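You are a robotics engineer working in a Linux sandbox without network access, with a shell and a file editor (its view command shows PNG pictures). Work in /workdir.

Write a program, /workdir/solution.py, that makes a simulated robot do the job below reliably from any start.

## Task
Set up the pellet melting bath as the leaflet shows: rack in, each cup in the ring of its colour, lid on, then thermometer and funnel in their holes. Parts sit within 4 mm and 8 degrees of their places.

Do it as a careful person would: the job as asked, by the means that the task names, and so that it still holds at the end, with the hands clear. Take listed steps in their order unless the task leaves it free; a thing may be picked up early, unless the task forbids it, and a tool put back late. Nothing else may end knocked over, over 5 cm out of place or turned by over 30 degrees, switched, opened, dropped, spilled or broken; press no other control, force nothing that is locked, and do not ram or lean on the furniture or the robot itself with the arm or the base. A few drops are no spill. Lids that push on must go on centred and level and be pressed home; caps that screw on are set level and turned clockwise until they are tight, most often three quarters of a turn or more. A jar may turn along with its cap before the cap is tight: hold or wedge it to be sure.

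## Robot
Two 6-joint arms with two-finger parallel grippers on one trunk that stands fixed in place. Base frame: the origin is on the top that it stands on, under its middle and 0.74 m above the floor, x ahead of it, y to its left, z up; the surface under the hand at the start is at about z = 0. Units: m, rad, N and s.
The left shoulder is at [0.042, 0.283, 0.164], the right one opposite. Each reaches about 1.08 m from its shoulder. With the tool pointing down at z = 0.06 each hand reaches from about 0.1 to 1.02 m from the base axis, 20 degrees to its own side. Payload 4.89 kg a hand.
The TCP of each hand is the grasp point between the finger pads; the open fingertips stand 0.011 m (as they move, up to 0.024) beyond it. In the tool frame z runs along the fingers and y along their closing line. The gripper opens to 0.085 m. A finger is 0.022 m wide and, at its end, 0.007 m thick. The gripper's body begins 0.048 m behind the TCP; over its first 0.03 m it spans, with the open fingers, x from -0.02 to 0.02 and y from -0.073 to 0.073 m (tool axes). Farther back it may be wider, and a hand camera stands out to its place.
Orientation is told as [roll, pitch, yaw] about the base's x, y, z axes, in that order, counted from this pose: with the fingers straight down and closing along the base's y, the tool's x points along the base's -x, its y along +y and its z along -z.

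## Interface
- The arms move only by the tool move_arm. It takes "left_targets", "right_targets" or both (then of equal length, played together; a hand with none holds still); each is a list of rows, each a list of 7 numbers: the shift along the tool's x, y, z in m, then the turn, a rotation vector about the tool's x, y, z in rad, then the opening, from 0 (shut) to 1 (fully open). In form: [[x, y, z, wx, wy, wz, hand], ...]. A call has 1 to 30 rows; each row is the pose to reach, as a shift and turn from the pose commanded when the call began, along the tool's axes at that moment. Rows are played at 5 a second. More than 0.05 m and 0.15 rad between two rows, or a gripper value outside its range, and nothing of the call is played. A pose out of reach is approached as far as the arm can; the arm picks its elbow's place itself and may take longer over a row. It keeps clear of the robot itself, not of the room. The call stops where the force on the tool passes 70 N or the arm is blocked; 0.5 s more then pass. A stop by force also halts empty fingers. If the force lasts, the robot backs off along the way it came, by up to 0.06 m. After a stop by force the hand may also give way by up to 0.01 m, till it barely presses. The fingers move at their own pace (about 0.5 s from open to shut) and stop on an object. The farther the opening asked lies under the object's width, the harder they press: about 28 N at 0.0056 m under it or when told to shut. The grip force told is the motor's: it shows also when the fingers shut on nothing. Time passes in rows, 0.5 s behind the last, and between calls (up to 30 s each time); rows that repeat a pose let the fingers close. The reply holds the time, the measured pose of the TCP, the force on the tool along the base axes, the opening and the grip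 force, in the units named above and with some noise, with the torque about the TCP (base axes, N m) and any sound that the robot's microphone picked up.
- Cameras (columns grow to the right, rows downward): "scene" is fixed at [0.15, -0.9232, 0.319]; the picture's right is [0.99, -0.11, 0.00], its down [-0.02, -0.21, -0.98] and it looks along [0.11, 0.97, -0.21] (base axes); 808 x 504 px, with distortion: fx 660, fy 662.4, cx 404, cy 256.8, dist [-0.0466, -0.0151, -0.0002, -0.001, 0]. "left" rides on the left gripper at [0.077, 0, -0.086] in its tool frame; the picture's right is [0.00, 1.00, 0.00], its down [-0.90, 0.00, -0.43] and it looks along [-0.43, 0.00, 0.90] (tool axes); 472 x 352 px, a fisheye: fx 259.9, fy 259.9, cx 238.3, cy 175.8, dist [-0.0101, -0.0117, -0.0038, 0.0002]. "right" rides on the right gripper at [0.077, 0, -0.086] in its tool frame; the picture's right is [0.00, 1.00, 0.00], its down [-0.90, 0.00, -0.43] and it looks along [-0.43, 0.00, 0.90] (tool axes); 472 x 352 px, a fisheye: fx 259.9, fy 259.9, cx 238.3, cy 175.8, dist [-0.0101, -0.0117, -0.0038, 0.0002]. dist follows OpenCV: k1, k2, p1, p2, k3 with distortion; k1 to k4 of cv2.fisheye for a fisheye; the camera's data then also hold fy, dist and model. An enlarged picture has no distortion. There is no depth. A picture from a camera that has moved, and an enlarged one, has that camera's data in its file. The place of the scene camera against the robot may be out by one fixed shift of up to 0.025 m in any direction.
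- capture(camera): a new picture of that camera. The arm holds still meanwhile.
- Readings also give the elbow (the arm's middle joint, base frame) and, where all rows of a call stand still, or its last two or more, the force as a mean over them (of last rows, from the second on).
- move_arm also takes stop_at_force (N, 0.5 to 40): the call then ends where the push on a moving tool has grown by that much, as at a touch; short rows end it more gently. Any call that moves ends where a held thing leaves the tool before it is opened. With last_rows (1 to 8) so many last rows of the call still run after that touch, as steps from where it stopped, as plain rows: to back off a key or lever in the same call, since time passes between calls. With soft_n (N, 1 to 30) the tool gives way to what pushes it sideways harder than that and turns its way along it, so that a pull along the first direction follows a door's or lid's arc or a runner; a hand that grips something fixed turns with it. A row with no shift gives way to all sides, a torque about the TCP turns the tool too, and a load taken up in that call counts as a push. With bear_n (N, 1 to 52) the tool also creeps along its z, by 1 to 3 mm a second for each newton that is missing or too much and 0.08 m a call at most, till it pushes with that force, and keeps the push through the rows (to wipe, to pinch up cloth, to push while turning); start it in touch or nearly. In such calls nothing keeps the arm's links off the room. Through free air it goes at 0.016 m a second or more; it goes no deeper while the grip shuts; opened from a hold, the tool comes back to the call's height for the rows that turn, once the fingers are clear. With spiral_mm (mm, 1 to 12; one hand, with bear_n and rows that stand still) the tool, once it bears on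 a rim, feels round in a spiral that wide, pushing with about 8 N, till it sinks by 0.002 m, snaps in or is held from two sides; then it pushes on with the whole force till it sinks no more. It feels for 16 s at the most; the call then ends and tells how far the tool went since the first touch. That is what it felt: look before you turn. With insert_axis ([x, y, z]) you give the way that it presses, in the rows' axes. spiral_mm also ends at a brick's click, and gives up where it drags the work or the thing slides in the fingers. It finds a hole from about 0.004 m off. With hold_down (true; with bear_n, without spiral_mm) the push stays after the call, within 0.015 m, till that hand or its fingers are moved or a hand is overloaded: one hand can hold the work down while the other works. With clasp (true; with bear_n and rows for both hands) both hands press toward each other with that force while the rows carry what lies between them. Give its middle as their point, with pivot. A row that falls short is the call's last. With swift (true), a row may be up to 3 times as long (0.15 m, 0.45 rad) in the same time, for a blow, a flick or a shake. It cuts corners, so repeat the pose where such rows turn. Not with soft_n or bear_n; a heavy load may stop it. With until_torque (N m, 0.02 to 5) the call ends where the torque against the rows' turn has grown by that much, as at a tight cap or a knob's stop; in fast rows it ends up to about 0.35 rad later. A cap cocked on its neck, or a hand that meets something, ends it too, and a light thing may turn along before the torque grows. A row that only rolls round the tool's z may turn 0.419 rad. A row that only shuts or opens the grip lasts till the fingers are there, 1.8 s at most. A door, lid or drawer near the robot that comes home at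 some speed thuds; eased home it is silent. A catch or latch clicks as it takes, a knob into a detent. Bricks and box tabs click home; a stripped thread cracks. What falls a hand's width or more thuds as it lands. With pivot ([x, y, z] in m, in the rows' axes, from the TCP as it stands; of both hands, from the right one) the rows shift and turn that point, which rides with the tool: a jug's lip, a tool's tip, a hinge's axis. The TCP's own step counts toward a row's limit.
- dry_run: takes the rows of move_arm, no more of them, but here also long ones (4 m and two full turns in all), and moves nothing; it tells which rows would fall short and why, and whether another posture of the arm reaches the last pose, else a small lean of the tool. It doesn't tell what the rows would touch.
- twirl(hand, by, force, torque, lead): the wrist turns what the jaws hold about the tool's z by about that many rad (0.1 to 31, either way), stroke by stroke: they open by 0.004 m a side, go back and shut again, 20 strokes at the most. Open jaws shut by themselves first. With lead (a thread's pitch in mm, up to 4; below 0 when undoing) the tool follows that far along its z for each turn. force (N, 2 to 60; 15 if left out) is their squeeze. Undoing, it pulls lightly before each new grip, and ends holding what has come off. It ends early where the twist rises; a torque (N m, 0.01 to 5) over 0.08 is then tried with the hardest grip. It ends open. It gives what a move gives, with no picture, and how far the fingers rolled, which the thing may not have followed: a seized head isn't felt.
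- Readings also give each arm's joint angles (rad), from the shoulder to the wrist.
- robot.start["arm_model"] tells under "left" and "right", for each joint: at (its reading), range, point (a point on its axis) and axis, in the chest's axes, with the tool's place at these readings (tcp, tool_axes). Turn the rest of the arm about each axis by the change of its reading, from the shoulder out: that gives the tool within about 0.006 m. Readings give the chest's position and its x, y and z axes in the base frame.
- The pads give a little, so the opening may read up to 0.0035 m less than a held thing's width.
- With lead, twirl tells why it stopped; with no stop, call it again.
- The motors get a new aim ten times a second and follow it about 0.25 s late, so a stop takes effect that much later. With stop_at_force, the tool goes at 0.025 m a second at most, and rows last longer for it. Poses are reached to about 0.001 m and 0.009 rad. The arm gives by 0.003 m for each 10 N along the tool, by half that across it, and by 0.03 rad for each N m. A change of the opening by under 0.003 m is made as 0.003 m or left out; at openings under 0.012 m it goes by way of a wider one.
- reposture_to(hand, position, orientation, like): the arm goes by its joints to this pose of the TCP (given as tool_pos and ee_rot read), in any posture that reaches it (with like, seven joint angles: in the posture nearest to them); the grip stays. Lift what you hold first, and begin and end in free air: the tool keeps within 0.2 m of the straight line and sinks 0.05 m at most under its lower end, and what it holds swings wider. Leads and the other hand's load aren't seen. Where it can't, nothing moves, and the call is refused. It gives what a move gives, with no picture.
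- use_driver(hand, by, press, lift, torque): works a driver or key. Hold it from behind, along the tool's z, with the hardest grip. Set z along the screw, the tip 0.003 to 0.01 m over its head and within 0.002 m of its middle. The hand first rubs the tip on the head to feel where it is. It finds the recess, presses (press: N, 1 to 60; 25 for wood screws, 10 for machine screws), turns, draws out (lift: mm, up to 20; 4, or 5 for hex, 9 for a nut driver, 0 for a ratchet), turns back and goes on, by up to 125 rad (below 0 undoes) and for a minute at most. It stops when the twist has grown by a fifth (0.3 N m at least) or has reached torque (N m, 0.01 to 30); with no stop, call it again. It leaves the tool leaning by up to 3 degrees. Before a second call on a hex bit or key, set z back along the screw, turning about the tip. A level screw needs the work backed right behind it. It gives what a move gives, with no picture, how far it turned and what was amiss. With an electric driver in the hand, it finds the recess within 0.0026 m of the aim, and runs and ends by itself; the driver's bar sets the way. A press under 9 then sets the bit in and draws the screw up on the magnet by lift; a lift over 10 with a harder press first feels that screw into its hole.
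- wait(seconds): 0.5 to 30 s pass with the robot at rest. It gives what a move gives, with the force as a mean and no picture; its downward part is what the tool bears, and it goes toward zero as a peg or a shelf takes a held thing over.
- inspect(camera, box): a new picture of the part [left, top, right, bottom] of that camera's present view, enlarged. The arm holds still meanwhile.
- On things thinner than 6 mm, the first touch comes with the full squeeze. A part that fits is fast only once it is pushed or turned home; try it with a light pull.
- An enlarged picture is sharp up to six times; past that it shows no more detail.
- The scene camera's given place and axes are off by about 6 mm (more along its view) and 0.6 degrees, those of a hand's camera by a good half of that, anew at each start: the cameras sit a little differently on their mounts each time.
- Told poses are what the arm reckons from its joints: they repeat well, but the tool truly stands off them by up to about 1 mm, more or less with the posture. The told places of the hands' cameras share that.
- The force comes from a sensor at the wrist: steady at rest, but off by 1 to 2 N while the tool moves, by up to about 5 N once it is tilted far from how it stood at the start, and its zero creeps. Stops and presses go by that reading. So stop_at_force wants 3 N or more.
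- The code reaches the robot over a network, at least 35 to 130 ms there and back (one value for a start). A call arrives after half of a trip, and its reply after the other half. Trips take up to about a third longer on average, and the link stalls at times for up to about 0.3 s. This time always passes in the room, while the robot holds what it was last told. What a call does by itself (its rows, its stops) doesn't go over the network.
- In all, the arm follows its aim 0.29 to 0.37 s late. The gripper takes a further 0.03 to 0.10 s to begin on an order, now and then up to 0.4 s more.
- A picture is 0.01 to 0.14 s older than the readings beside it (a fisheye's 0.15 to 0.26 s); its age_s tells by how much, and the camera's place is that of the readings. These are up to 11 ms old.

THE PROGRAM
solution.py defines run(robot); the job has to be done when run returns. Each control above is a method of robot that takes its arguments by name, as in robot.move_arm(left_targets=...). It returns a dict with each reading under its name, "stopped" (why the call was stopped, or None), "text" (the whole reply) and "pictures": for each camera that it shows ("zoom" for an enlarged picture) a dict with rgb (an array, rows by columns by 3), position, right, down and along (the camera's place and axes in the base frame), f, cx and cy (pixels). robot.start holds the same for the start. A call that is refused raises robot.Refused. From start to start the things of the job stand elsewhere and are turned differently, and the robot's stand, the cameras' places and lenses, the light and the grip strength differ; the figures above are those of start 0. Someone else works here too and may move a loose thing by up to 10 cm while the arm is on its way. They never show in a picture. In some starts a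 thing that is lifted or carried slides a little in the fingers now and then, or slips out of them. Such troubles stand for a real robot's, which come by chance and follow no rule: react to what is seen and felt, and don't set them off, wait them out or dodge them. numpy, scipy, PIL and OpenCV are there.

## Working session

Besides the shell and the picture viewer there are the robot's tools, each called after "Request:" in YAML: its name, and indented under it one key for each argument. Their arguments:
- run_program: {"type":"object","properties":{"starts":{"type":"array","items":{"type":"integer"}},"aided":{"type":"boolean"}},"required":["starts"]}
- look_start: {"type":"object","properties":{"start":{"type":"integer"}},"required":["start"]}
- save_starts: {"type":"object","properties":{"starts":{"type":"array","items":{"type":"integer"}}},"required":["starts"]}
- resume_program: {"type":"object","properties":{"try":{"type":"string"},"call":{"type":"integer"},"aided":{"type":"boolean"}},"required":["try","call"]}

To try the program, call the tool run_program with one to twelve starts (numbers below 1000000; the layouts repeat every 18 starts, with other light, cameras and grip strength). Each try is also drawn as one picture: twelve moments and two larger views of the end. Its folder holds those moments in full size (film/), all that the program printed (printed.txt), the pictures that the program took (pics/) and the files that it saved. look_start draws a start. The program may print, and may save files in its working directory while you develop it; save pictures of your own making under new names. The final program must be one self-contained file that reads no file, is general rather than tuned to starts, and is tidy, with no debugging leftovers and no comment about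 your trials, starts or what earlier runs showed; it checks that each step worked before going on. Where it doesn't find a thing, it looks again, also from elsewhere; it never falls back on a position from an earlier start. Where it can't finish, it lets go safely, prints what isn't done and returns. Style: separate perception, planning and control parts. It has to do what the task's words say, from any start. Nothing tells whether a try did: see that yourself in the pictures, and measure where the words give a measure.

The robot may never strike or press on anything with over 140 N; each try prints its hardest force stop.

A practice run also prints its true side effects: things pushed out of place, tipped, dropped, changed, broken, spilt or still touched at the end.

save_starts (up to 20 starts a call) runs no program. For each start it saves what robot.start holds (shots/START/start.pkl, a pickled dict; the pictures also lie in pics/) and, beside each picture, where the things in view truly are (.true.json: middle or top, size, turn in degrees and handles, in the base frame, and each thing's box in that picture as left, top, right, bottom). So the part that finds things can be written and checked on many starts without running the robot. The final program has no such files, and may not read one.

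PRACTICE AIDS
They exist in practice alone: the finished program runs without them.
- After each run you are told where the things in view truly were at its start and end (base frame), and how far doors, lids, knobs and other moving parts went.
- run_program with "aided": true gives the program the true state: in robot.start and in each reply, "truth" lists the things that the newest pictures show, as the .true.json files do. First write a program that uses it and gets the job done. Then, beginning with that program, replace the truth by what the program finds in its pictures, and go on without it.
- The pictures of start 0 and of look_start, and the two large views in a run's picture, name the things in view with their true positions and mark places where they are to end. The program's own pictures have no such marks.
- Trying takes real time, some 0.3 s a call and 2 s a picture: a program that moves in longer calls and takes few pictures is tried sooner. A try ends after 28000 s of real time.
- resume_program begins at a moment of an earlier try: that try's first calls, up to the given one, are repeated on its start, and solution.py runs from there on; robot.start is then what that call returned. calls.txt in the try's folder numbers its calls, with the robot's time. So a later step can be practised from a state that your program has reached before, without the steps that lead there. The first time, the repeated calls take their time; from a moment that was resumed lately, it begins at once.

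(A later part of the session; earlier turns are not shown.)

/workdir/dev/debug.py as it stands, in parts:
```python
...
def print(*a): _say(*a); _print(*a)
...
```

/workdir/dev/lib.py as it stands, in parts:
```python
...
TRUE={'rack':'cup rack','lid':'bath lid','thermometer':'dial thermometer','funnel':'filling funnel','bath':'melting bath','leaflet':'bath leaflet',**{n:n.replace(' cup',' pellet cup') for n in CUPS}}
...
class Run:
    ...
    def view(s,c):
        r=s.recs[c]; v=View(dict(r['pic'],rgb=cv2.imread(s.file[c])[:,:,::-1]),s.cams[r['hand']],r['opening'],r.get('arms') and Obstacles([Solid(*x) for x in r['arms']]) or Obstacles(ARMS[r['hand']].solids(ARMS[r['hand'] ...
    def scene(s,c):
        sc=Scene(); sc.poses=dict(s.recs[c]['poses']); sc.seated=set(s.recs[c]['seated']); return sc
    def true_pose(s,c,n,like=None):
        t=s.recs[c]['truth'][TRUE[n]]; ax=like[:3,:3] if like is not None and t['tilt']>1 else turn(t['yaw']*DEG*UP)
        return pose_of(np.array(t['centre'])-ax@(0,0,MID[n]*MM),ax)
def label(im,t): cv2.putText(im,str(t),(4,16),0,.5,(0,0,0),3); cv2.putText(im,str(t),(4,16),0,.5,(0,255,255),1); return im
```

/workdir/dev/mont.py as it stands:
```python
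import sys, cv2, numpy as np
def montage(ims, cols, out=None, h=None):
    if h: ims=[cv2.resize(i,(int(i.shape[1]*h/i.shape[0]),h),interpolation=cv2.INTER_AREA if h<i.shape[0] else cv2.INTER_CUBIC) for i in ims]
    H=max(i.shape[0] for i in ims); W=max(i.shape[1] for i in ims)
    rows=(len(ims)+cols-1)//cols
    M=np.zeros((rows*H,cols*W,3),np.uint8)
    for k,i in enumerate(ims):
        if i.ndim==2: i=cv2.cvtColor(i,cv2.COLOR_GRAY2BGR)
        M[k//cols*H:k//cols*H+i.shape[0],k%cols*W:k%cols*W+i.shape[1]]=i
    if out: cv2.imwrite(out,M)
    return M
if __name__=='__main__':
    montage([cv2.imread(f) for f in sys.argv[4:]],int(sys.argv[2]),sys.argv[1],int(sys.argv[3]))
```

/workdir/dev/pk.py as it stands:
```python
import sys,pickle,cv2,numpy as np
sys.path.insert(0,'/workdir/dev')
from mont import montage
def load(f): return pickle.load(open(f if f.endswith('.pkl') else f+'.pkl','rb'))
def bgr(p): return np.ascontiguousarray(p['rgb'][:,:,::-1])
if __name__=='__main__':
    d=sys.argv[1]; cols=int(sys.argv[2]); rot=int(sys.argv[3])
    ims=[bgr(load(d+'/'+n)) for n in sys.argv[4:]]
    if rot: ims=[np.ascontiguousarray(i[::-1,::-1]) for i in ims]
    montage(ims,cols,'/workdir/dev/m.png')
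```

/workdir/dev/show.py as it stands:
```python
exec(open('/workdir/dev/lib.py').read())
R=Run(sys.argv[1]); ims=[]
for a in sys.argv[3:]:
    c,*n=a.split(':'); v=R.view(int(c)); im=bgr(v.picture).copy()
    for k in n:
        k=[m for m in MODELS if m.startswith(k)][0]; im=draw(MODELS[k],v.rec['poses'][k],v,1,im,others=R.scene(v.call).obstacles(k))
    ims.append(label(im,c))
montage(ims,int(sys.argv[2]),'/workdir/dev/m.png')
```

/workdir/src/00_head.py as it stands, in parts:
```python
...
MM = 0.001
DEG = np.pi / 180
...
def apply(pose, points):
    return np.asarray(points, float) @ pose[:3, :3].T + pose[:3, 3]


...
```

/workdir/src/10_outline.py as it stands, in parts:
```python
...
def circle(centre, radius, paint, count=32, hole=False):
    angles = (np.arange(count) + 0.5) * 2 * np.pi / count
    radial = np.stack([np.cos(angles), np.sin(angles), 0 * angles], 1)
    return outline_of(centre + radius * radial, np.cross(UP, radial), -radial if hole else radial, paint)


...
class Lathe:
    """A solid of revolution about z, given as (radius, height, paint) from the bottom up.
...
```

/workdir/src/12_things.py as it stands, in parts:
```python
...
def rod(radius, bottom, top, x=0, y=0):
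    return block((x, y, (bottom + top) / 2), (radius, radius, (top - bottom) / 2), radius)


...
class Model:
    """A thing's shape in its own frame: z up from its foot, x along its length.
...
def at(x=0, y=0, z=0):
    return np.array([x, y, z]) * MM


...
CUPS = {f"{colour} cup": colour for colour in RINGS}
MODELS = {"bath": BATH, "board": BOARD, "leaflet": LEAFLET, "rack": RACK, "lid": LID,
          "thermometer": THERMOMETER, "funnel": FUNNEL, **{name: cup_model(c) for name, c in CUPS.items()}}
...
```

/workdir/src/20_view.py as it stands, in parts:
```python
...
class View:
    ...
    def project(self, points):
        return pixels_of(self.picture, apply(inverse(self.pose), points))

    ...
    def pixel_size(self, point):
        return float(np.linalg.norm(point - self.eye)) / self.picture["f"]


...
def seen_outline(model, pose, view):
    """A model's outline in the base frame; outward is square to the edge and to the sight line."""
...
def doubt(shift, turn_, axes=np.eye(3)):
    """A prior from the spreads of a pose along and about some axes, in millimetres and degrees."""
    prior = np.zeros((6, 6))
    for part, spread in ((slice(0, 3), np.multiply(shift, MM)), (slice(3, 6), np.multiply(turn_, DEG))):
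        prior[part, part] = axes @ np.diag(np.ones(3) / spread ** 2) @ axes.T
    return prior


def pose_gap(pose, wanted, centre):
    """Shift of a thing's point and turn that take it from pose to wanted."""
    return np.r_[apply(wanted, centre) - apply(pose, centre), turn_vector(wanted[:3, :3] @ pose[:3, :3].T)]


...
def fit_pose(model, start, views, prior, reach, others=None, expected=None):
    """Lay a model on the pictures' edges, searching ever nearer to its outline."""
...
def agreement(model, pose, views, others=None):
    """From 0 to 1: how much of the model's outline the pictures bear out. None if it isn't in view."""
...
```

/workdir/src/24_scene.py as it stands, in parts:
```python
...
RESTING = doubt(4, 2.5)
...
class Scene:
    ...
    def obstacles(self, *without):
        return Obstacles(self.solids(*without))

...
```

```bash
cd /workdir; for s in 7; do echo == $s; grep -v extra runs/010_start$s/log.txt | cut -c1-170; done
```

```text
== 7
[0|0|0] Sat Jan  2 02:06:57 2027
[31|7|72]  calibrated [array([ 1.3, -4.1, -6.1]), array([-1.7,  2.2, -4.7])] err=[-0.8 -0.6  0.3] tilt 0.0/0 dyaw 0.0 leaflet err=[ 1.8  0.1 -1.6] tilt 0.1/0 dyaw -0.2
[31|10|76]  search lid [0.72] err=[-1.   0.1  0.5] tilt 0.3/0 dyaw 0.0
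[31|10|76]  found lid [ 345.1 -450.     9.3] err=[-0.9  0.  -0.2] tilt 0.0/0 dyaw -0.0
[31|11|78]  search rack [0.75] err=[-0.1  0.  -0.3] tilt 0.7/0 dyaw 0.3
[31|11|78]  found rack [378.9  19.    8.9] err=[-0.2  0.  -0.1] tilt 0.0/0 dyaw 0.2
[31|11|78]  found funnel [237.5   0.2  20.4] err=[-0.5  0.1 -0.6] tilt 0.1/0
[31|13|80]  search thermometer [0.61] err=[-0.1 -0.5  0.3] tilt 85.2/85
[36|14|95]  study thermometer True err=[-0.4  0.  -0.8] tilt 83.0/85
[36|14|95]  found thermometer [180.7  92.8   8.3] err=[-0.4  0.  -0.8] tilt 83.0/85
[36|15|96]  search yellow cup [0.69] err=[-0.3 -0.3  4.9] tilt 1.2/0
[41|16|108]  study yellow cup True err=[-0.4 -0.4 -0. ] tilt 0.0/0
[41|16|108]  found yellow cup [ 218.6 -194.4    9. ] err=[-0.4 -0.4 -0. ] tilt 0.0/0
[41|18|110]  search black cup [0.65, 0.31, 0.29, 0.24] err=[-0.6  0.   1.3] tilt 90.8/90
[45|18|120]  study black cup True err=[-0.4 -0.3 -0.6] tilt 89.0/90
[45|18|120]  found black cup [ 188.6 -279.1   17.8] err=[-0.4 -0.3 -0.6] tilt 89.0/90
[45|19|121]  search brown cup [0.66] err=[-0.3 -0.6 -2.6] tilt 1.1/0
[45|19|121]  found brown cup [214.7 -85.5   8.8] err=[-0.3 -0.6 -0.2] tilt 0.0/0
[45|20|122]  search white cup [0.72] err=[-0.9 -0.  -0. ] tilt 1.5/0
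[45|20|122]  found white cup [ 213.8 -389.     9. ] err=[-1.2 -0.   0. ] tilt 0.0/0
[45|21|123] PLAN rack right final w=14 lean=0 open=36 cost=0.08 (0.00,0.00)
[47|21|129]  track rack True 0.80 err=[-0.8 -1.   0.3] tilt 0.0/0 dyaw 0.2
[54|22|144]  held rack 0.71 change [ 0.1 -1.3 -0.3] [-0.1 -0.3 -0.1] err=[-0.9 -0.9  0.5] tilt 0.3/0 dyaw 0.3
[54|22|144]  track bath True 0.97 err=[-1.3 -1.1  0.2] tilt 0.0/0 dyaw 0.1
[56|22|149]  held rack 0.75 change [-0.1  0.  -0.1] [ 0.1  0.1 -0. ] err=[-1.1 -1.4  0.4] tilt 0.4/1 dyaw -0.2
[57|22|157]  lower: 0.1 mm left [-0.5, -0.1, 2.1] True
[61|22|162]  track rack True 0.78 err=[-0.5 -1.1  0.4] tilt 0.1/0 dyaw -0.1
[61|22|162]  judge rack True [0.9 0.1]
[62|23|163] PLAN yellow cup right final w=38 lean=0 open=60 cost=0.05 (0.00,0.00)
[64|23|166]  track yellow cup True 0.60 err=[-0.2 -0.6  0.4] tilt 0.0/0
[71|23|183]  held yellow cup 0.63 change [ 0.1 -0.5 -1. ] [ 0.1 -1.2  0. ] err=[-0.4 -0.6  0.3] tilt 0.9/0
[72|23|184]  track rack True 0.77 err=[-0.7 -1.4  0.4] tilt 0.1/0 dyaw 0.1
[74|24|187]  held yellow cup 0.63 change [-0.3 -0.2  0.3] [-0.  -0.1 -0. ] err=[-0.3 -1.   0.1] tilt 0.6/1
[76|24|190]  held yellow cup 0.63 change [ 0.4  0.2 -0. ] [-0.1  0.1 -0. ] err=[-0.8 -1.   1. ] tilt 0.3/2
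[78|24|194]  held yellow cup 0.62 change [ 0.1 -0.2 -0.2] [ 0. -0.  0.] err=[-0.7 -1.2  1. ] tilt 0.3/2
[79|24|199]  lower: 1.3 mm left [0.2, 0.1, 1.4] True
[83|24|204]  track yellow cup True 0.55 err=[-0.1 -0.8  0.8] tilt 0.1/0
[83|24|204]  judge yellow cup True [0.7 0. ]
[84|25|206] PLAN black cup right stage [330.  100.   27.6] w=38 lean=90 open=60 cost=5.30 (1.22,0.09)
[87|25|213]  track black cup True 0.76 err=[-0.7  0.  -0.4] tilt 90.0/90
[95|26|234]  held black cup 0.76 change [-0.3 -1.  -0.5] [-0.   1.  -0.1] err=[ 0.4 -0.5 -0.1] tilt 91.2/90
[97|26|238]  held black cup 0.69 change [-0.1 -0.1  0.1] [-0.   0.1 -0. ] err=[ 0.4 -1.2 -0.2] tilt 90.2/89
[99|26|241]  held black cup 0.73 change [-0.2 -0.   0.3] [ 0.  -0.1  0.1] err=[ 0.4 -1.4  0.6] tilt 89.6/88
[101|26|244]  held black cup 0.73 change [ 0.2  0.  -0.2] [-0.  0. -0.] err=[-0.1 -1.4  0.6] tilt 90.2/89
[102|26|247]  lower: 0.8 mm left [1.0, -0.1, 1.0] True
[106|26|253]  track black cup True 0.77 err=[-0.  -0.7 -0.3] tilt 90.9/90
[107|29|256] PLAN black cup left stage [360. 100.   9.] w=38 lean=-45 open=60 cost=2.67 (1.46,0.52)
[111|29|268]  track black cup True 0.52 err=[-0.4  0.4  0.1] tilt 89.3/90
[119|29|295]  held black cup 0.82 change [-0.  -0.8 -0.7] [ 0.3 -2.1  2.1] err=[ 0.  -0.8 -0. ] tilt 2.3/0
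[121|29|300]  held black cup 0.84 change [-0.4  0.3 -0.3] [-0.2 -1.  -1.2] err=[ 0.7 -1.2  0.3] tilt 1.4/2
[123|30|303]  held black cup 0.90 change [0.  0.5 0.2] [-0.1  0.6 -0.6] err=[ 0.9 -0.4  0.2] tilt 1.2/3
[125|30|307]  held black cup 0.86 change [ 0.1 -0.3  0.2] [ 0.   0.5 -0. ] err=[ 0.7 -0.8  0. ] tilt 0.4/2
[126|30|311]  lower: 0.9 mm left [0.3, -1.0, 1.0] True
[130|30|316]  track black cup True 0.59 err=[-0.3  0.4 -0.2] tilt 0.1/0
[131|31|317] PLAN black cup right final w=38 lean=0 open=60 cost=0.20 (0.08,0.01)
[134|31|326]  track black cup True 0.65 err=[-0.3 -0.1  0. ] tilt 0.1/0
[141|31|346]  held black cup 0.45 change [ 0.1 -0.1 -0.7] [-0.2 -1.  -0. ] err=[-0.8 -0.7  0.4] tilt 1.2/0
[142|31|347]  track rack True 0.79 err=[-0.7  0.1  0.3] tilt 0.1/0 dyaw 0.0
[144|31|351]  held black cup 0.55 change [-0.1 -0.2 -0.1] [ 0.2 -0.1  0. ] err=[-0.2 -0.8  0.8] tilt 0.2/1
[146|32|355]  held black cup 0.61 change [ 6.1  0.4 -4.4] [-4.  10.4  3.3] err=[-6.3  1.5  5.2] tilt 10.9/1
[146|32|355] Setback: the black cup can't be put down as it is held
[149|32|367]  held black cup 0.54 change [-6.2 -0.5  4.2] [  3.9 -10.3  -0. ] err=[-0.2 -0.8  0.4] tilt 10.9/10
[151|32|372]  held black cup 0.62 change [0.4 0.2 0.3] [0.1 0.  0. ] err=[-0.3 -1.2  0.3] tilt 0.4/2
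[152|32|376]  lower: 1.0 mm left [0.1, 0.9, 2.1] True
[156|32|381]  track black cup True 0.57 err=[-0.7 -0.8  0.1] tilt 0.0/0
[170|35|401] PLAN black cup right final w=38 lean=0 open=60 cost=0.19 (0.08,0.01)
[173|35|408]  track black cup True 0.57 err=[-0.6 -0.6  0.1] tilt 0.1/0
[180|35|427]  held black cup 0.46 change [-0.1 -1.1 -0.7] [-0.2 -1.  -0. ] err=[-0.3 -0.3  0.9] tilt 0.7/0
[181|35|428]  track rack True 0.79 err=[-0.8  0.1  0.3] tilt 0.1/0 dyaw 0.1
[183|36|432]  held black cup 0.55 change [-0.2 -0.1  0.4] [ 0.2 -0.   0. ] err=[-0.2 -0.7 -0.1] tilt 0.3/1
[185|36|435]  held black cup 0.56 change [0.1 0.3 0. ] [ 0. -0.  0.] err=[ 0.1 -0.4  0.4] tilt 0.2/1
[187|36|438]  held black cup 0.58 change [ 0.1 -0.2 -0.1] [0. 0. 0.] err=[-0.1 -0.6  0.5] tilt 0.2/1
[188|36|444]  lower: 0.8 mm left [-0.9, -0.7, 1.6] True
[192|36|449]  track black cup True 0.66 err=[-0.8 -0.   0.8] tilt 0.1/0
[192|36|449]  judge black cup True [1.2 0. ]
[193|38|451] PLAN white cup right final w=38 lean=15 open=60 cost=1.51 (0.63,0.51)
[196|38|459]  track white cup True 0.75 err=[-0.8  0.4  0.1] tilt 0.0/0
[204|39|482]  held white cup 0.80 change [-0.2 -0.8 -0.3] [-0.  -1.4  0. ] err=[-0.1 -1.3  0.1] tilt 1.4/0
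[205|39|483]  track rack True 0.78 err=[-1.4 -0.2  0.3] tilt 0.1/0 dyaw -0.1
[207|39|487]  held white cup 0.75 change [-0.2  0.3  0.5] [ 0.   0.1 -0. ] err=[ 0.5 -1.1  0.5] tilt 0.3/1
[209|39|490]  held white cup 0.75 change [-0.  -0.3 -0.1] [-0.  0.  0.] err=[ 0.  -1.5 -0.1] tilt 0.4/2
[211|39|493]  held white cup 0.72 change [ 0.2  0.2 -0.2] [-0.  -0.   0.1] err=[ 0.3 -0.6 -0.4] tilt 0.3/2
[213|39|496]  held white cup 0.75 change [-0.4 -0.   0.4] [ 0.   0.  -0.1] err=[ 0.5 -0.7  0.2] tilt 0.4/1
[214|39|502]  lower: 0.2 mm left [-0.8, -0.7, 1.3] True
[218|40|507]  track white cup True 0.79 err=[-1.3 -0.9  0.7] tilt 0.1/0
[218|40|507]  judge white cup True [1.1 0. ]
[219|41|509] PLAN brown cup right final w=38 lean=0 open=60 cost=0.11 (0.04,0.00)
[221|41|513]  track brown cup True 0.62 err=[-0.3 -1.   0.1] tilt 0.0/0
[228|41|531]  held brown cup 0.46 change [-0.1 -0.7 -1.1] [-0.2 -1.3 -0. ] err=[-0.6 -1.   0.7] tilt 1.6/0
[229|41|532]  track rack True 0.73 err=[-1.2 -0.8  0.3] tilt 0.1/0 dyaw 0.1
[231|41|535]  held brown cup 0.54 change [-0.3 -0.5  0.3] [ 0.1 -0.2  0. ] err=[-0.1 -1.   0.7] tilt 0.1/1
[232|41|541]  lower: 0.9 mm left [-0.4, -0.7, 0.4] True
[236|42|546]  track brown cup True 0.60 err=[-1.1 -0.7  0.8] tilt 0.1/0
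[236|42|546]  judge brown cup True [1.1 0. ]
[237|42|548] PLAN lid right final w=22 lean=0 open=44 cost=0.14 (0.01,0.00)
[239|42|551]  track lid True 0.92 err=[-0.8 -0.   0. ] tilt 0.0/0 dyaw -0.0
[246|42|567]  held lid 0.90 change [ 0.6 -0.7 -0.1] [-0.1  0.2  0. ] err=[-1.4 -0.8  0.3] tilt 0.1/0 dyaw -0.2
[246|42|567]  track bath True 0.69 err=[-1.7 -0.9  0.2] tilt 0.0/0 dyaw -0.2
[248|42|571]  held lid 0.91 change [-0.3  0.  -0.1] [-0. -0. -0.] err=[-1.3 -1.3  0.3] tilt 0.1/0 dyaw -0.1
[250|43|574]  held lid 0.90 change [-0.1 -0.3 -0.1] [-0. -0. -0.] err=[-1.2 -1.2  1. ] tilt 0.1/0 dyaw -0.1
[251|43|577]  lower: 1.3 mm left [-0.4, -0.7, 1.7] True
[255|43|582]  track lid True 0.92 err=[-0.8 -0.8 -0.2] tilt 0.0/0 dyaw -0.1
[255|43|582]  judge lid True [1.  0.1]
[256|43|583] PLAN thermometer left final w=38 lean=60 open=60 cost=2.39 (0.39,0.92)
[259|44|590]  track thermometer True 0.72 err=[-0.4 -0.5  0.4] tilt 88.2/85
[267|44|612]  held thermometer 0.69 change [ 1.2  0.3 -3.3] [-0.  -4.  -0.8] err=[0.  0.  0.5] tilt 4.0/3
[268|44|613]  track lid True 0.71 err=[ 0.1 -0.  -0.6] tilt 0.0/0 dyaw 0.1
[270|44|616]  held thermometer 0.72 change [-0.1  0.3  0.1] [0.  0.1 0. ] err=[-0.2  0.   0.3] tilt 0.2/1
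[272|44|626]  lower: 0.2 mm left [-4.1, 1.6, -5.4] True
[276|44|632]  track thermometer True 0.54 err=[ 0.7 -0.1  0.1] tilt 0.0/0
[276|44|632]  judge thermometer True [2.2 0. ]
[277|45|633] PLAN funnel right final w=50 lean=0 open=72 cost=0.21 (0.10,0.00)
[280|45|640]  track funnel True 0.73 err=[-0.2 -0.5 -0.1] tilt 0.1/0
[287|46|664]  held funnel 0.58 change [ 0.3 -0.2 -0.8] [ 0.3  0.2 -0. ] err=[-1.2 -0.7  0.5] tilt 0.4/0
[288|46|665]  track lid True 0.88 err=[-1.1 -0.8 -0. ] tilt 0.0/0 dyaw -0.1
[290|46|669]  held funnel 0.59 change [-0.2 -0.  -0.1] [-0.  0.  0.] err=[-0.2 -0.5  1. ] tilt 0.1/0
[291|46|681]  lower: -0.2 mm left [-0.5, -0.7, 1.1] True
[295|46|686]  track funnel True 0.70 err=[-0.9 -0.4  0.7] tilt 0.0/0
[295|46|686]  judge funnel True [0.6 0. ]
[297|46|690] The bath is set up.
[297|46|690] END 588.0
```

```bash
cd /workdir; export OMP_NUM_THREADS=1 OPENBLAS_NUM_THREADS=1; python dev/show.py 010_start11 3 153:black 156:black 158:black 160:black 162:black 169:black; cp dev/m.png dev/m1.png; python dev/show.py 010_start7 3 141:black 144:black 146:black 149:black 228:brown 231:brown
```

```text
(no output)
```

View /workdir/dev/m1.png

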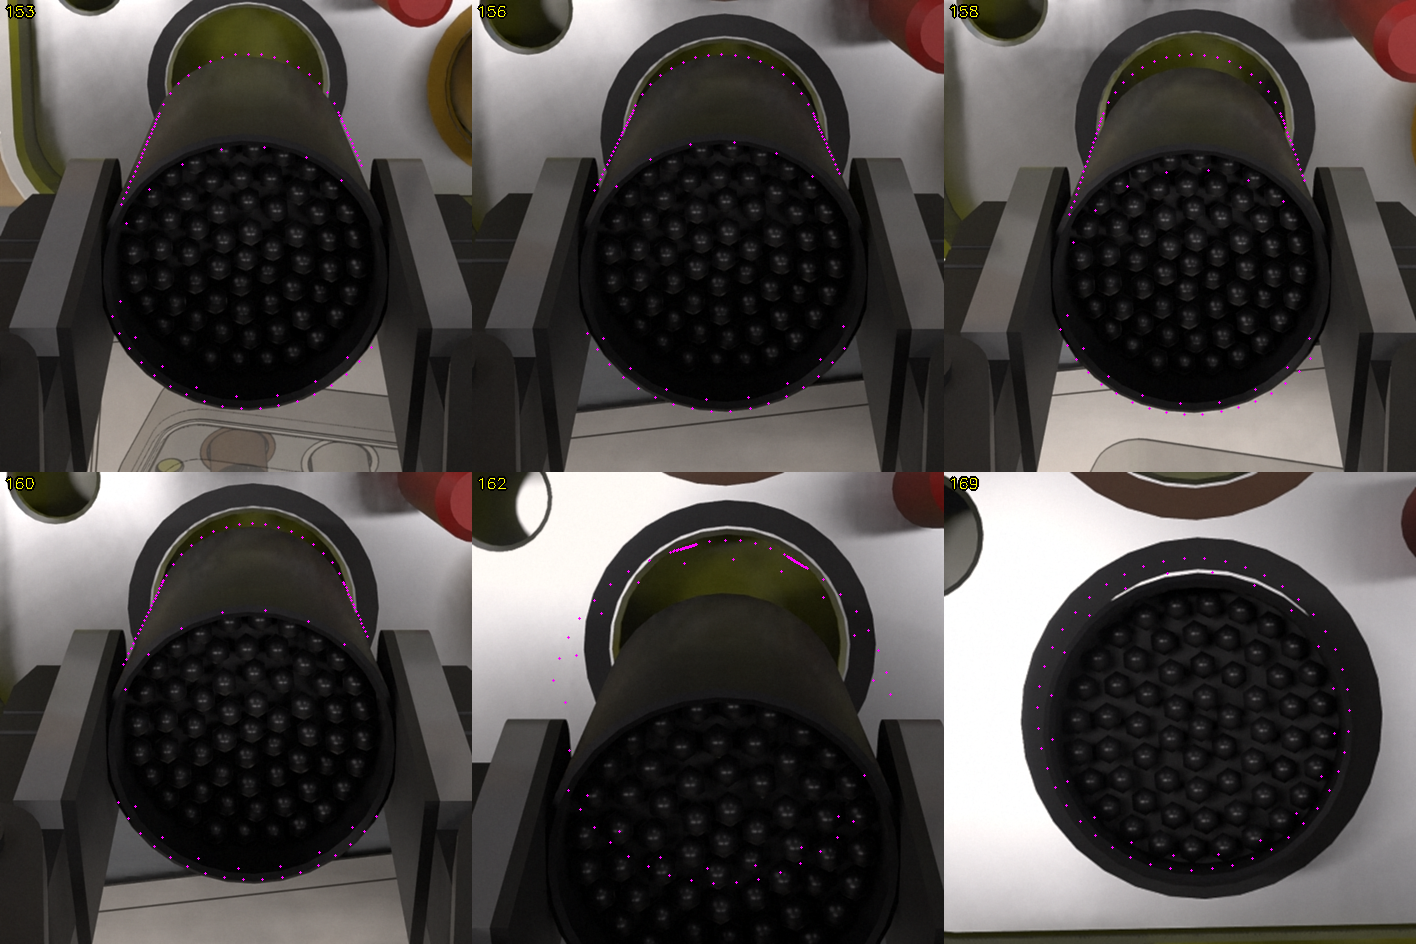

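View /workdir/dev/m.png

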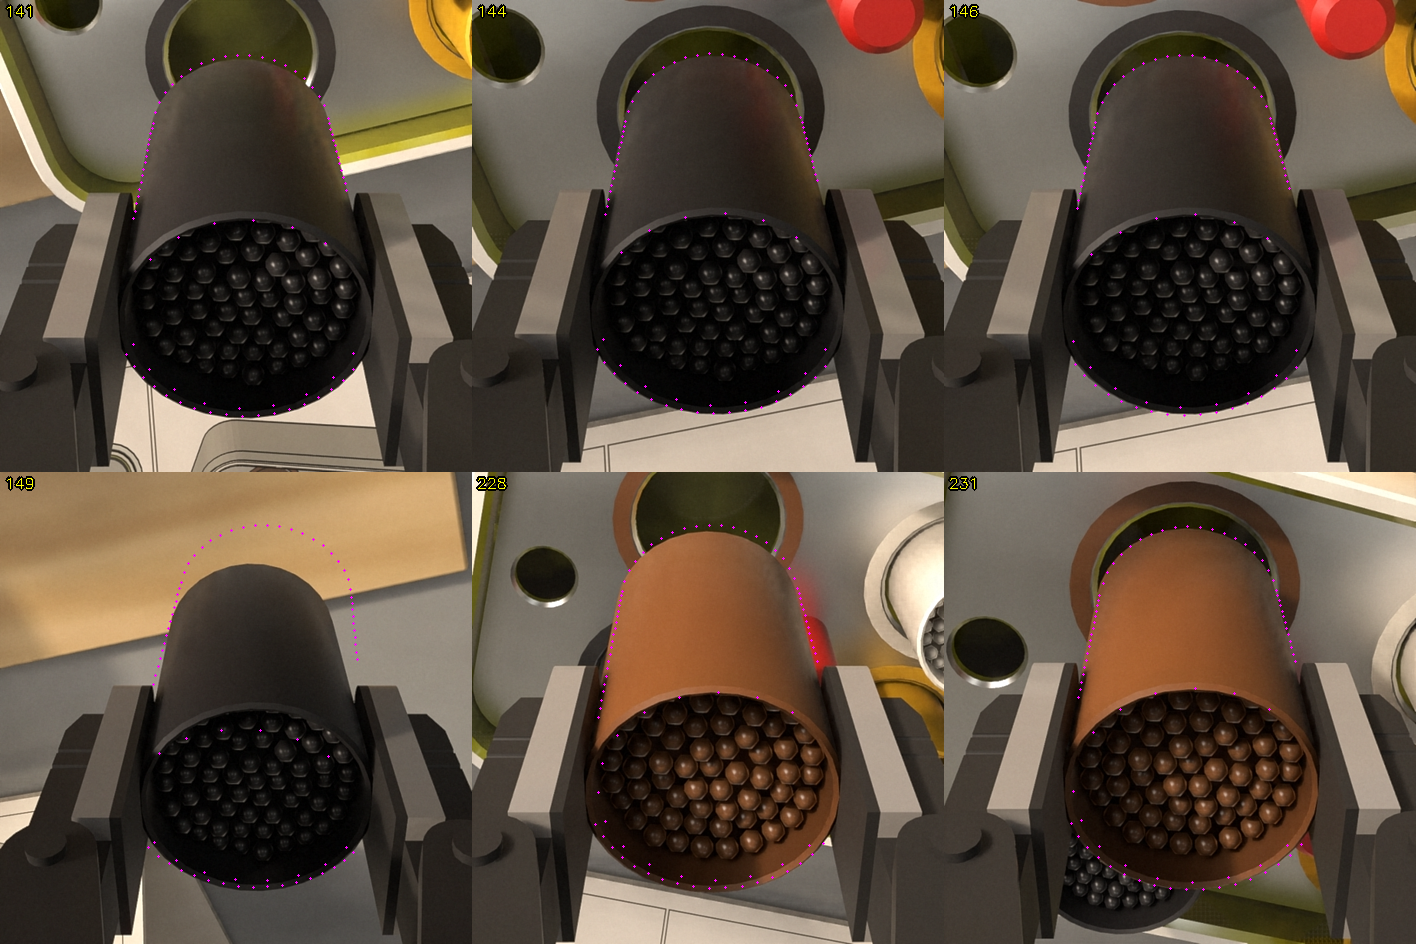

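```bash
cd /workdir; export OMP_NUM_THREADS=1 OPENBLAS_NUM_THREADS=1; cat > dev/meas7.py <<'E'
exec(open('/workdir/dev/lib.py').read())
cases=[]
for r in ('010_start0','010_start7','010_start10','010_start11'):
    R=Run(r)
    for c,rec in R.recs.items():
        if rec['held'] is not None and rec['name'] in CUPS and rec['why'][-1]=='look_at_load' and rec['why'][0] in('sight_seat','put_down') and rec['truth'][TRUE[rec['name']]]['tilt']==0:
            cases.append((R,c,rec['name'],R.view(c)))
print(len(cases))
def cm(colour,rf,h,rt=19,ri=17.4,rb=19):
    paint = "pale" if colour == "white" else colour
    return Model([rod(19, 0, 60)], [circle(at(z=60), ri * MM, "plain", 20, hole=True)],
                 lathe=Lathe((0, 0, paint), (rf, 0, paint), (rb, h, paint), (rt, 60, paint), (0, 60, None)),mark=(colour, 32, 22), round_=True, filled=False)
for par in [(18,1.2),(17.5,1.5),(17,2),(16.5,2.5),(16,3),(17,3),(17,4),(16,4),(17.5,1.2,19,17.4,18.5),(17,1.2,19,17.4,18),(17,2,19,17.2),(17,2,19,17.6),(17,2,19,17.8)]:
    out=[]
    for R,c,n,v in cases:
        m=cm(CUPS[n],*par); T=R.true_pose(c,n); o=R.scene(c).obstacles(n)
        p=fit_pose(m,T,[v],doubt(2,.05),2*MM,o); q=fit_pose(m,p,[v],doubt(2,3),1.5*MM,o)
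        g=pose_gap(T,q,m.mark); ax=v.rec['tool'][:3,:3]
        out.append([agreement(m,p,[v],o),*(pose_gap(T,p,m.mark)[:3]@ax/MM),*(g[3:]@ax/DEG)])
    print(par,np.mean(out,0),np.std(out,0))
E
python dev/meas7.py; python dev/show.py 010_start0 3 221:ther 234:ther 242:ther 245:ther 251:ther 199:lid
```

```text
20
(18, 1.2) [ 0.65 -0.53 -0.41  0.31 -0.04 -1.13  0.02] [0.12 1.01 0.44 0.73 0.26 0.36 0.08]
(17.5, 1.5) [ 0.66 -0.49 -0.41  0.28 -0.07 -1.05  0.03] [0.12 0.95 0.43 0.67 0.26 0.37 0.11]
(17, 2) [ 0.66 -0.37 -0.4   0.17 -0.07 -0.91  0.03] [0.12 0.87 0.44 0.61 0.26 0.37 0.09]
(16.5, 2.5) [ 0.67 -0.24 -0.4   0.07 -0.06 -0.78  0.02] [0.12 0.81 0.45 0.57 0.25 0.38 0.09]
(16, 3) [ 0.67 -0.13 -0.4  -0.   -0.08 -0.63  0.02] [0.13 0.69 0.44 0.5  0.24 0.39 0.08]
(17, 3) [ 0.67 -0.13 -0.4  -0.   -0.08 -0.63  0.02] [0.13 0.69 0.44 0.5  0.24 0.39 0.08]
(17, 4) [ 0.68  0.2  -0.4  -0.27 -0.05 -0.35  0.03] [0.12 0.68 0.46 0.52 0.25 0.43 0.11]
(16, 4) [ 0.68  0.21 -0.4  -0.28 -0.05 -0.34  0.03] [0.12 0.69 0.46 0.53 0.25 0.43 0.11]
(17.5, 1.2, 19, 17.4, 18.5) [ 0.63  0.41 -0.44 -0.5  -0.02 -0.78  0.02] [0.11 0.82 0.47 0.73 0.3  0.44 0.07]
(17, 1.2, 19, 17.4, 18) [ 0.61  1.19 -0.48 -1.2   0.19 -0.3   0.02] [0.11 0.93 0.46 0.93 0.61 0.68 0.05]
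(17, 2, 19, 17.2) [ 0.66 -0.34 -0.4   0.1  -0.1  -1.13  0.01] [0.12 0.88 0.44 0.61 0.24 0.36 0.05]
(17, 2, 19, 17.6) [ 0.66 -0.45 -0.41  0.3  -0.07 -0.67  0.01] [0.12 0.83 0.43 0.59 0.26 0.39 0.05]
(17, 2, 19, 17.8) [ 0.66 -0.54 -0.42  0.4  -0.07 -0.47  0.04] [0.12 0.74 0.43 0.53 0.32 0.39 0.15]
```

View /workdir/dev/m.png

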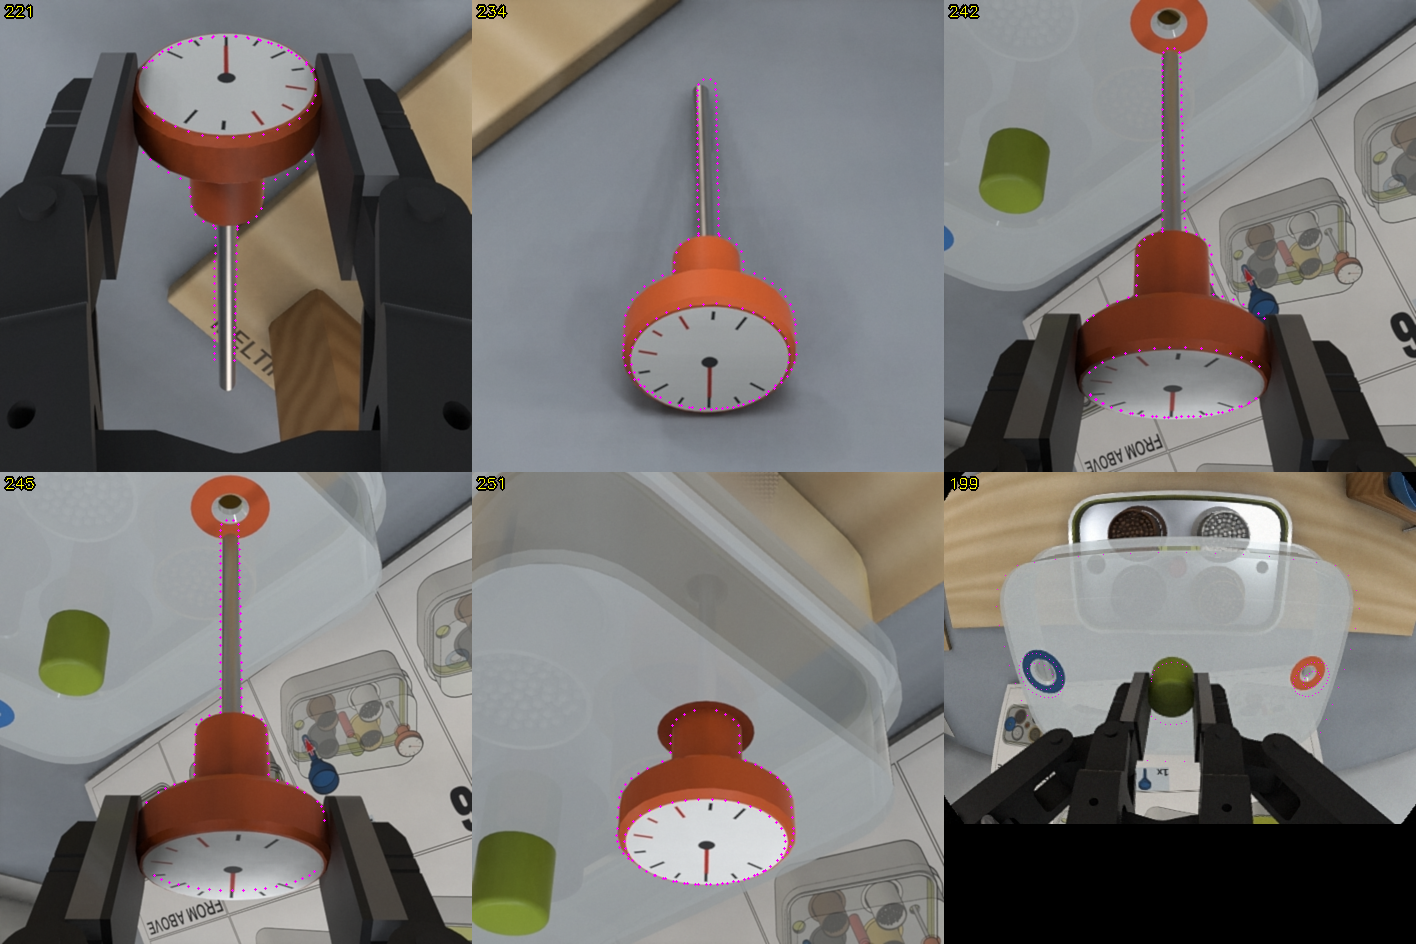

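```bash
cd /workdir; export OMP_NUM_THREADS=1 OPENBLAS_NUM_THREADS=1; cat > dev/crop.py <<'E'
exec(open('/workdir/dev/lib.py').read())
ims=[]
def crop(run,c,name,pt,half=12):
    R=Run(run); v=R.view(c); p=v.rec['poses'][name]
    p=fit_pose(MODELS[name],p,[v],RESTING,3*MM)
    u,w=v.project(apply(p,np.array(pt)*MM)); h=half*MM/v.pixel_size(apply(p,np.array(pt)*MM)); k=200/h
    M=np.array([[k,0,200-k*u],[0,k,200-k*w]]); im=cv2.warpAffine(bgr(v.picture),M,(400,400),flags=cv2.INTER_CUBIC)
    im=np.clip(255*(im/255.)**.7,0,255).astype(np.uint8)
    for a,b in v.project(seen_outline(MODELS[name],p,v).points): cv2.circle(im,(int(k*(a-u)+200),int(k*(b-w)+200)),1,(255,0,255),-1)
    ims.append(label(im,f'{c} {half}mm'))
crop('010_start7',87,'black cup',(0,0,3),26); crop('010_start7',95,'black cup',(0,0,3),26); crop('010_start7',111,'black cup',(0,0,3),26); crop('010_start7',119,'black cup',(0,0,3),26)
crop('010_start0',221,'thermometer',(0,0,3)); crop('010_start0',234,'thermometer',(0,0,3)); crop('010_start0',245,'thermometer',(0,0,3)); crop('010_start7',270,'thermometer',(0,0,3))
montage(ims,4,'/workdir/dev/m.png')
E
python dev/crop.py
```

```text
(no output)
```

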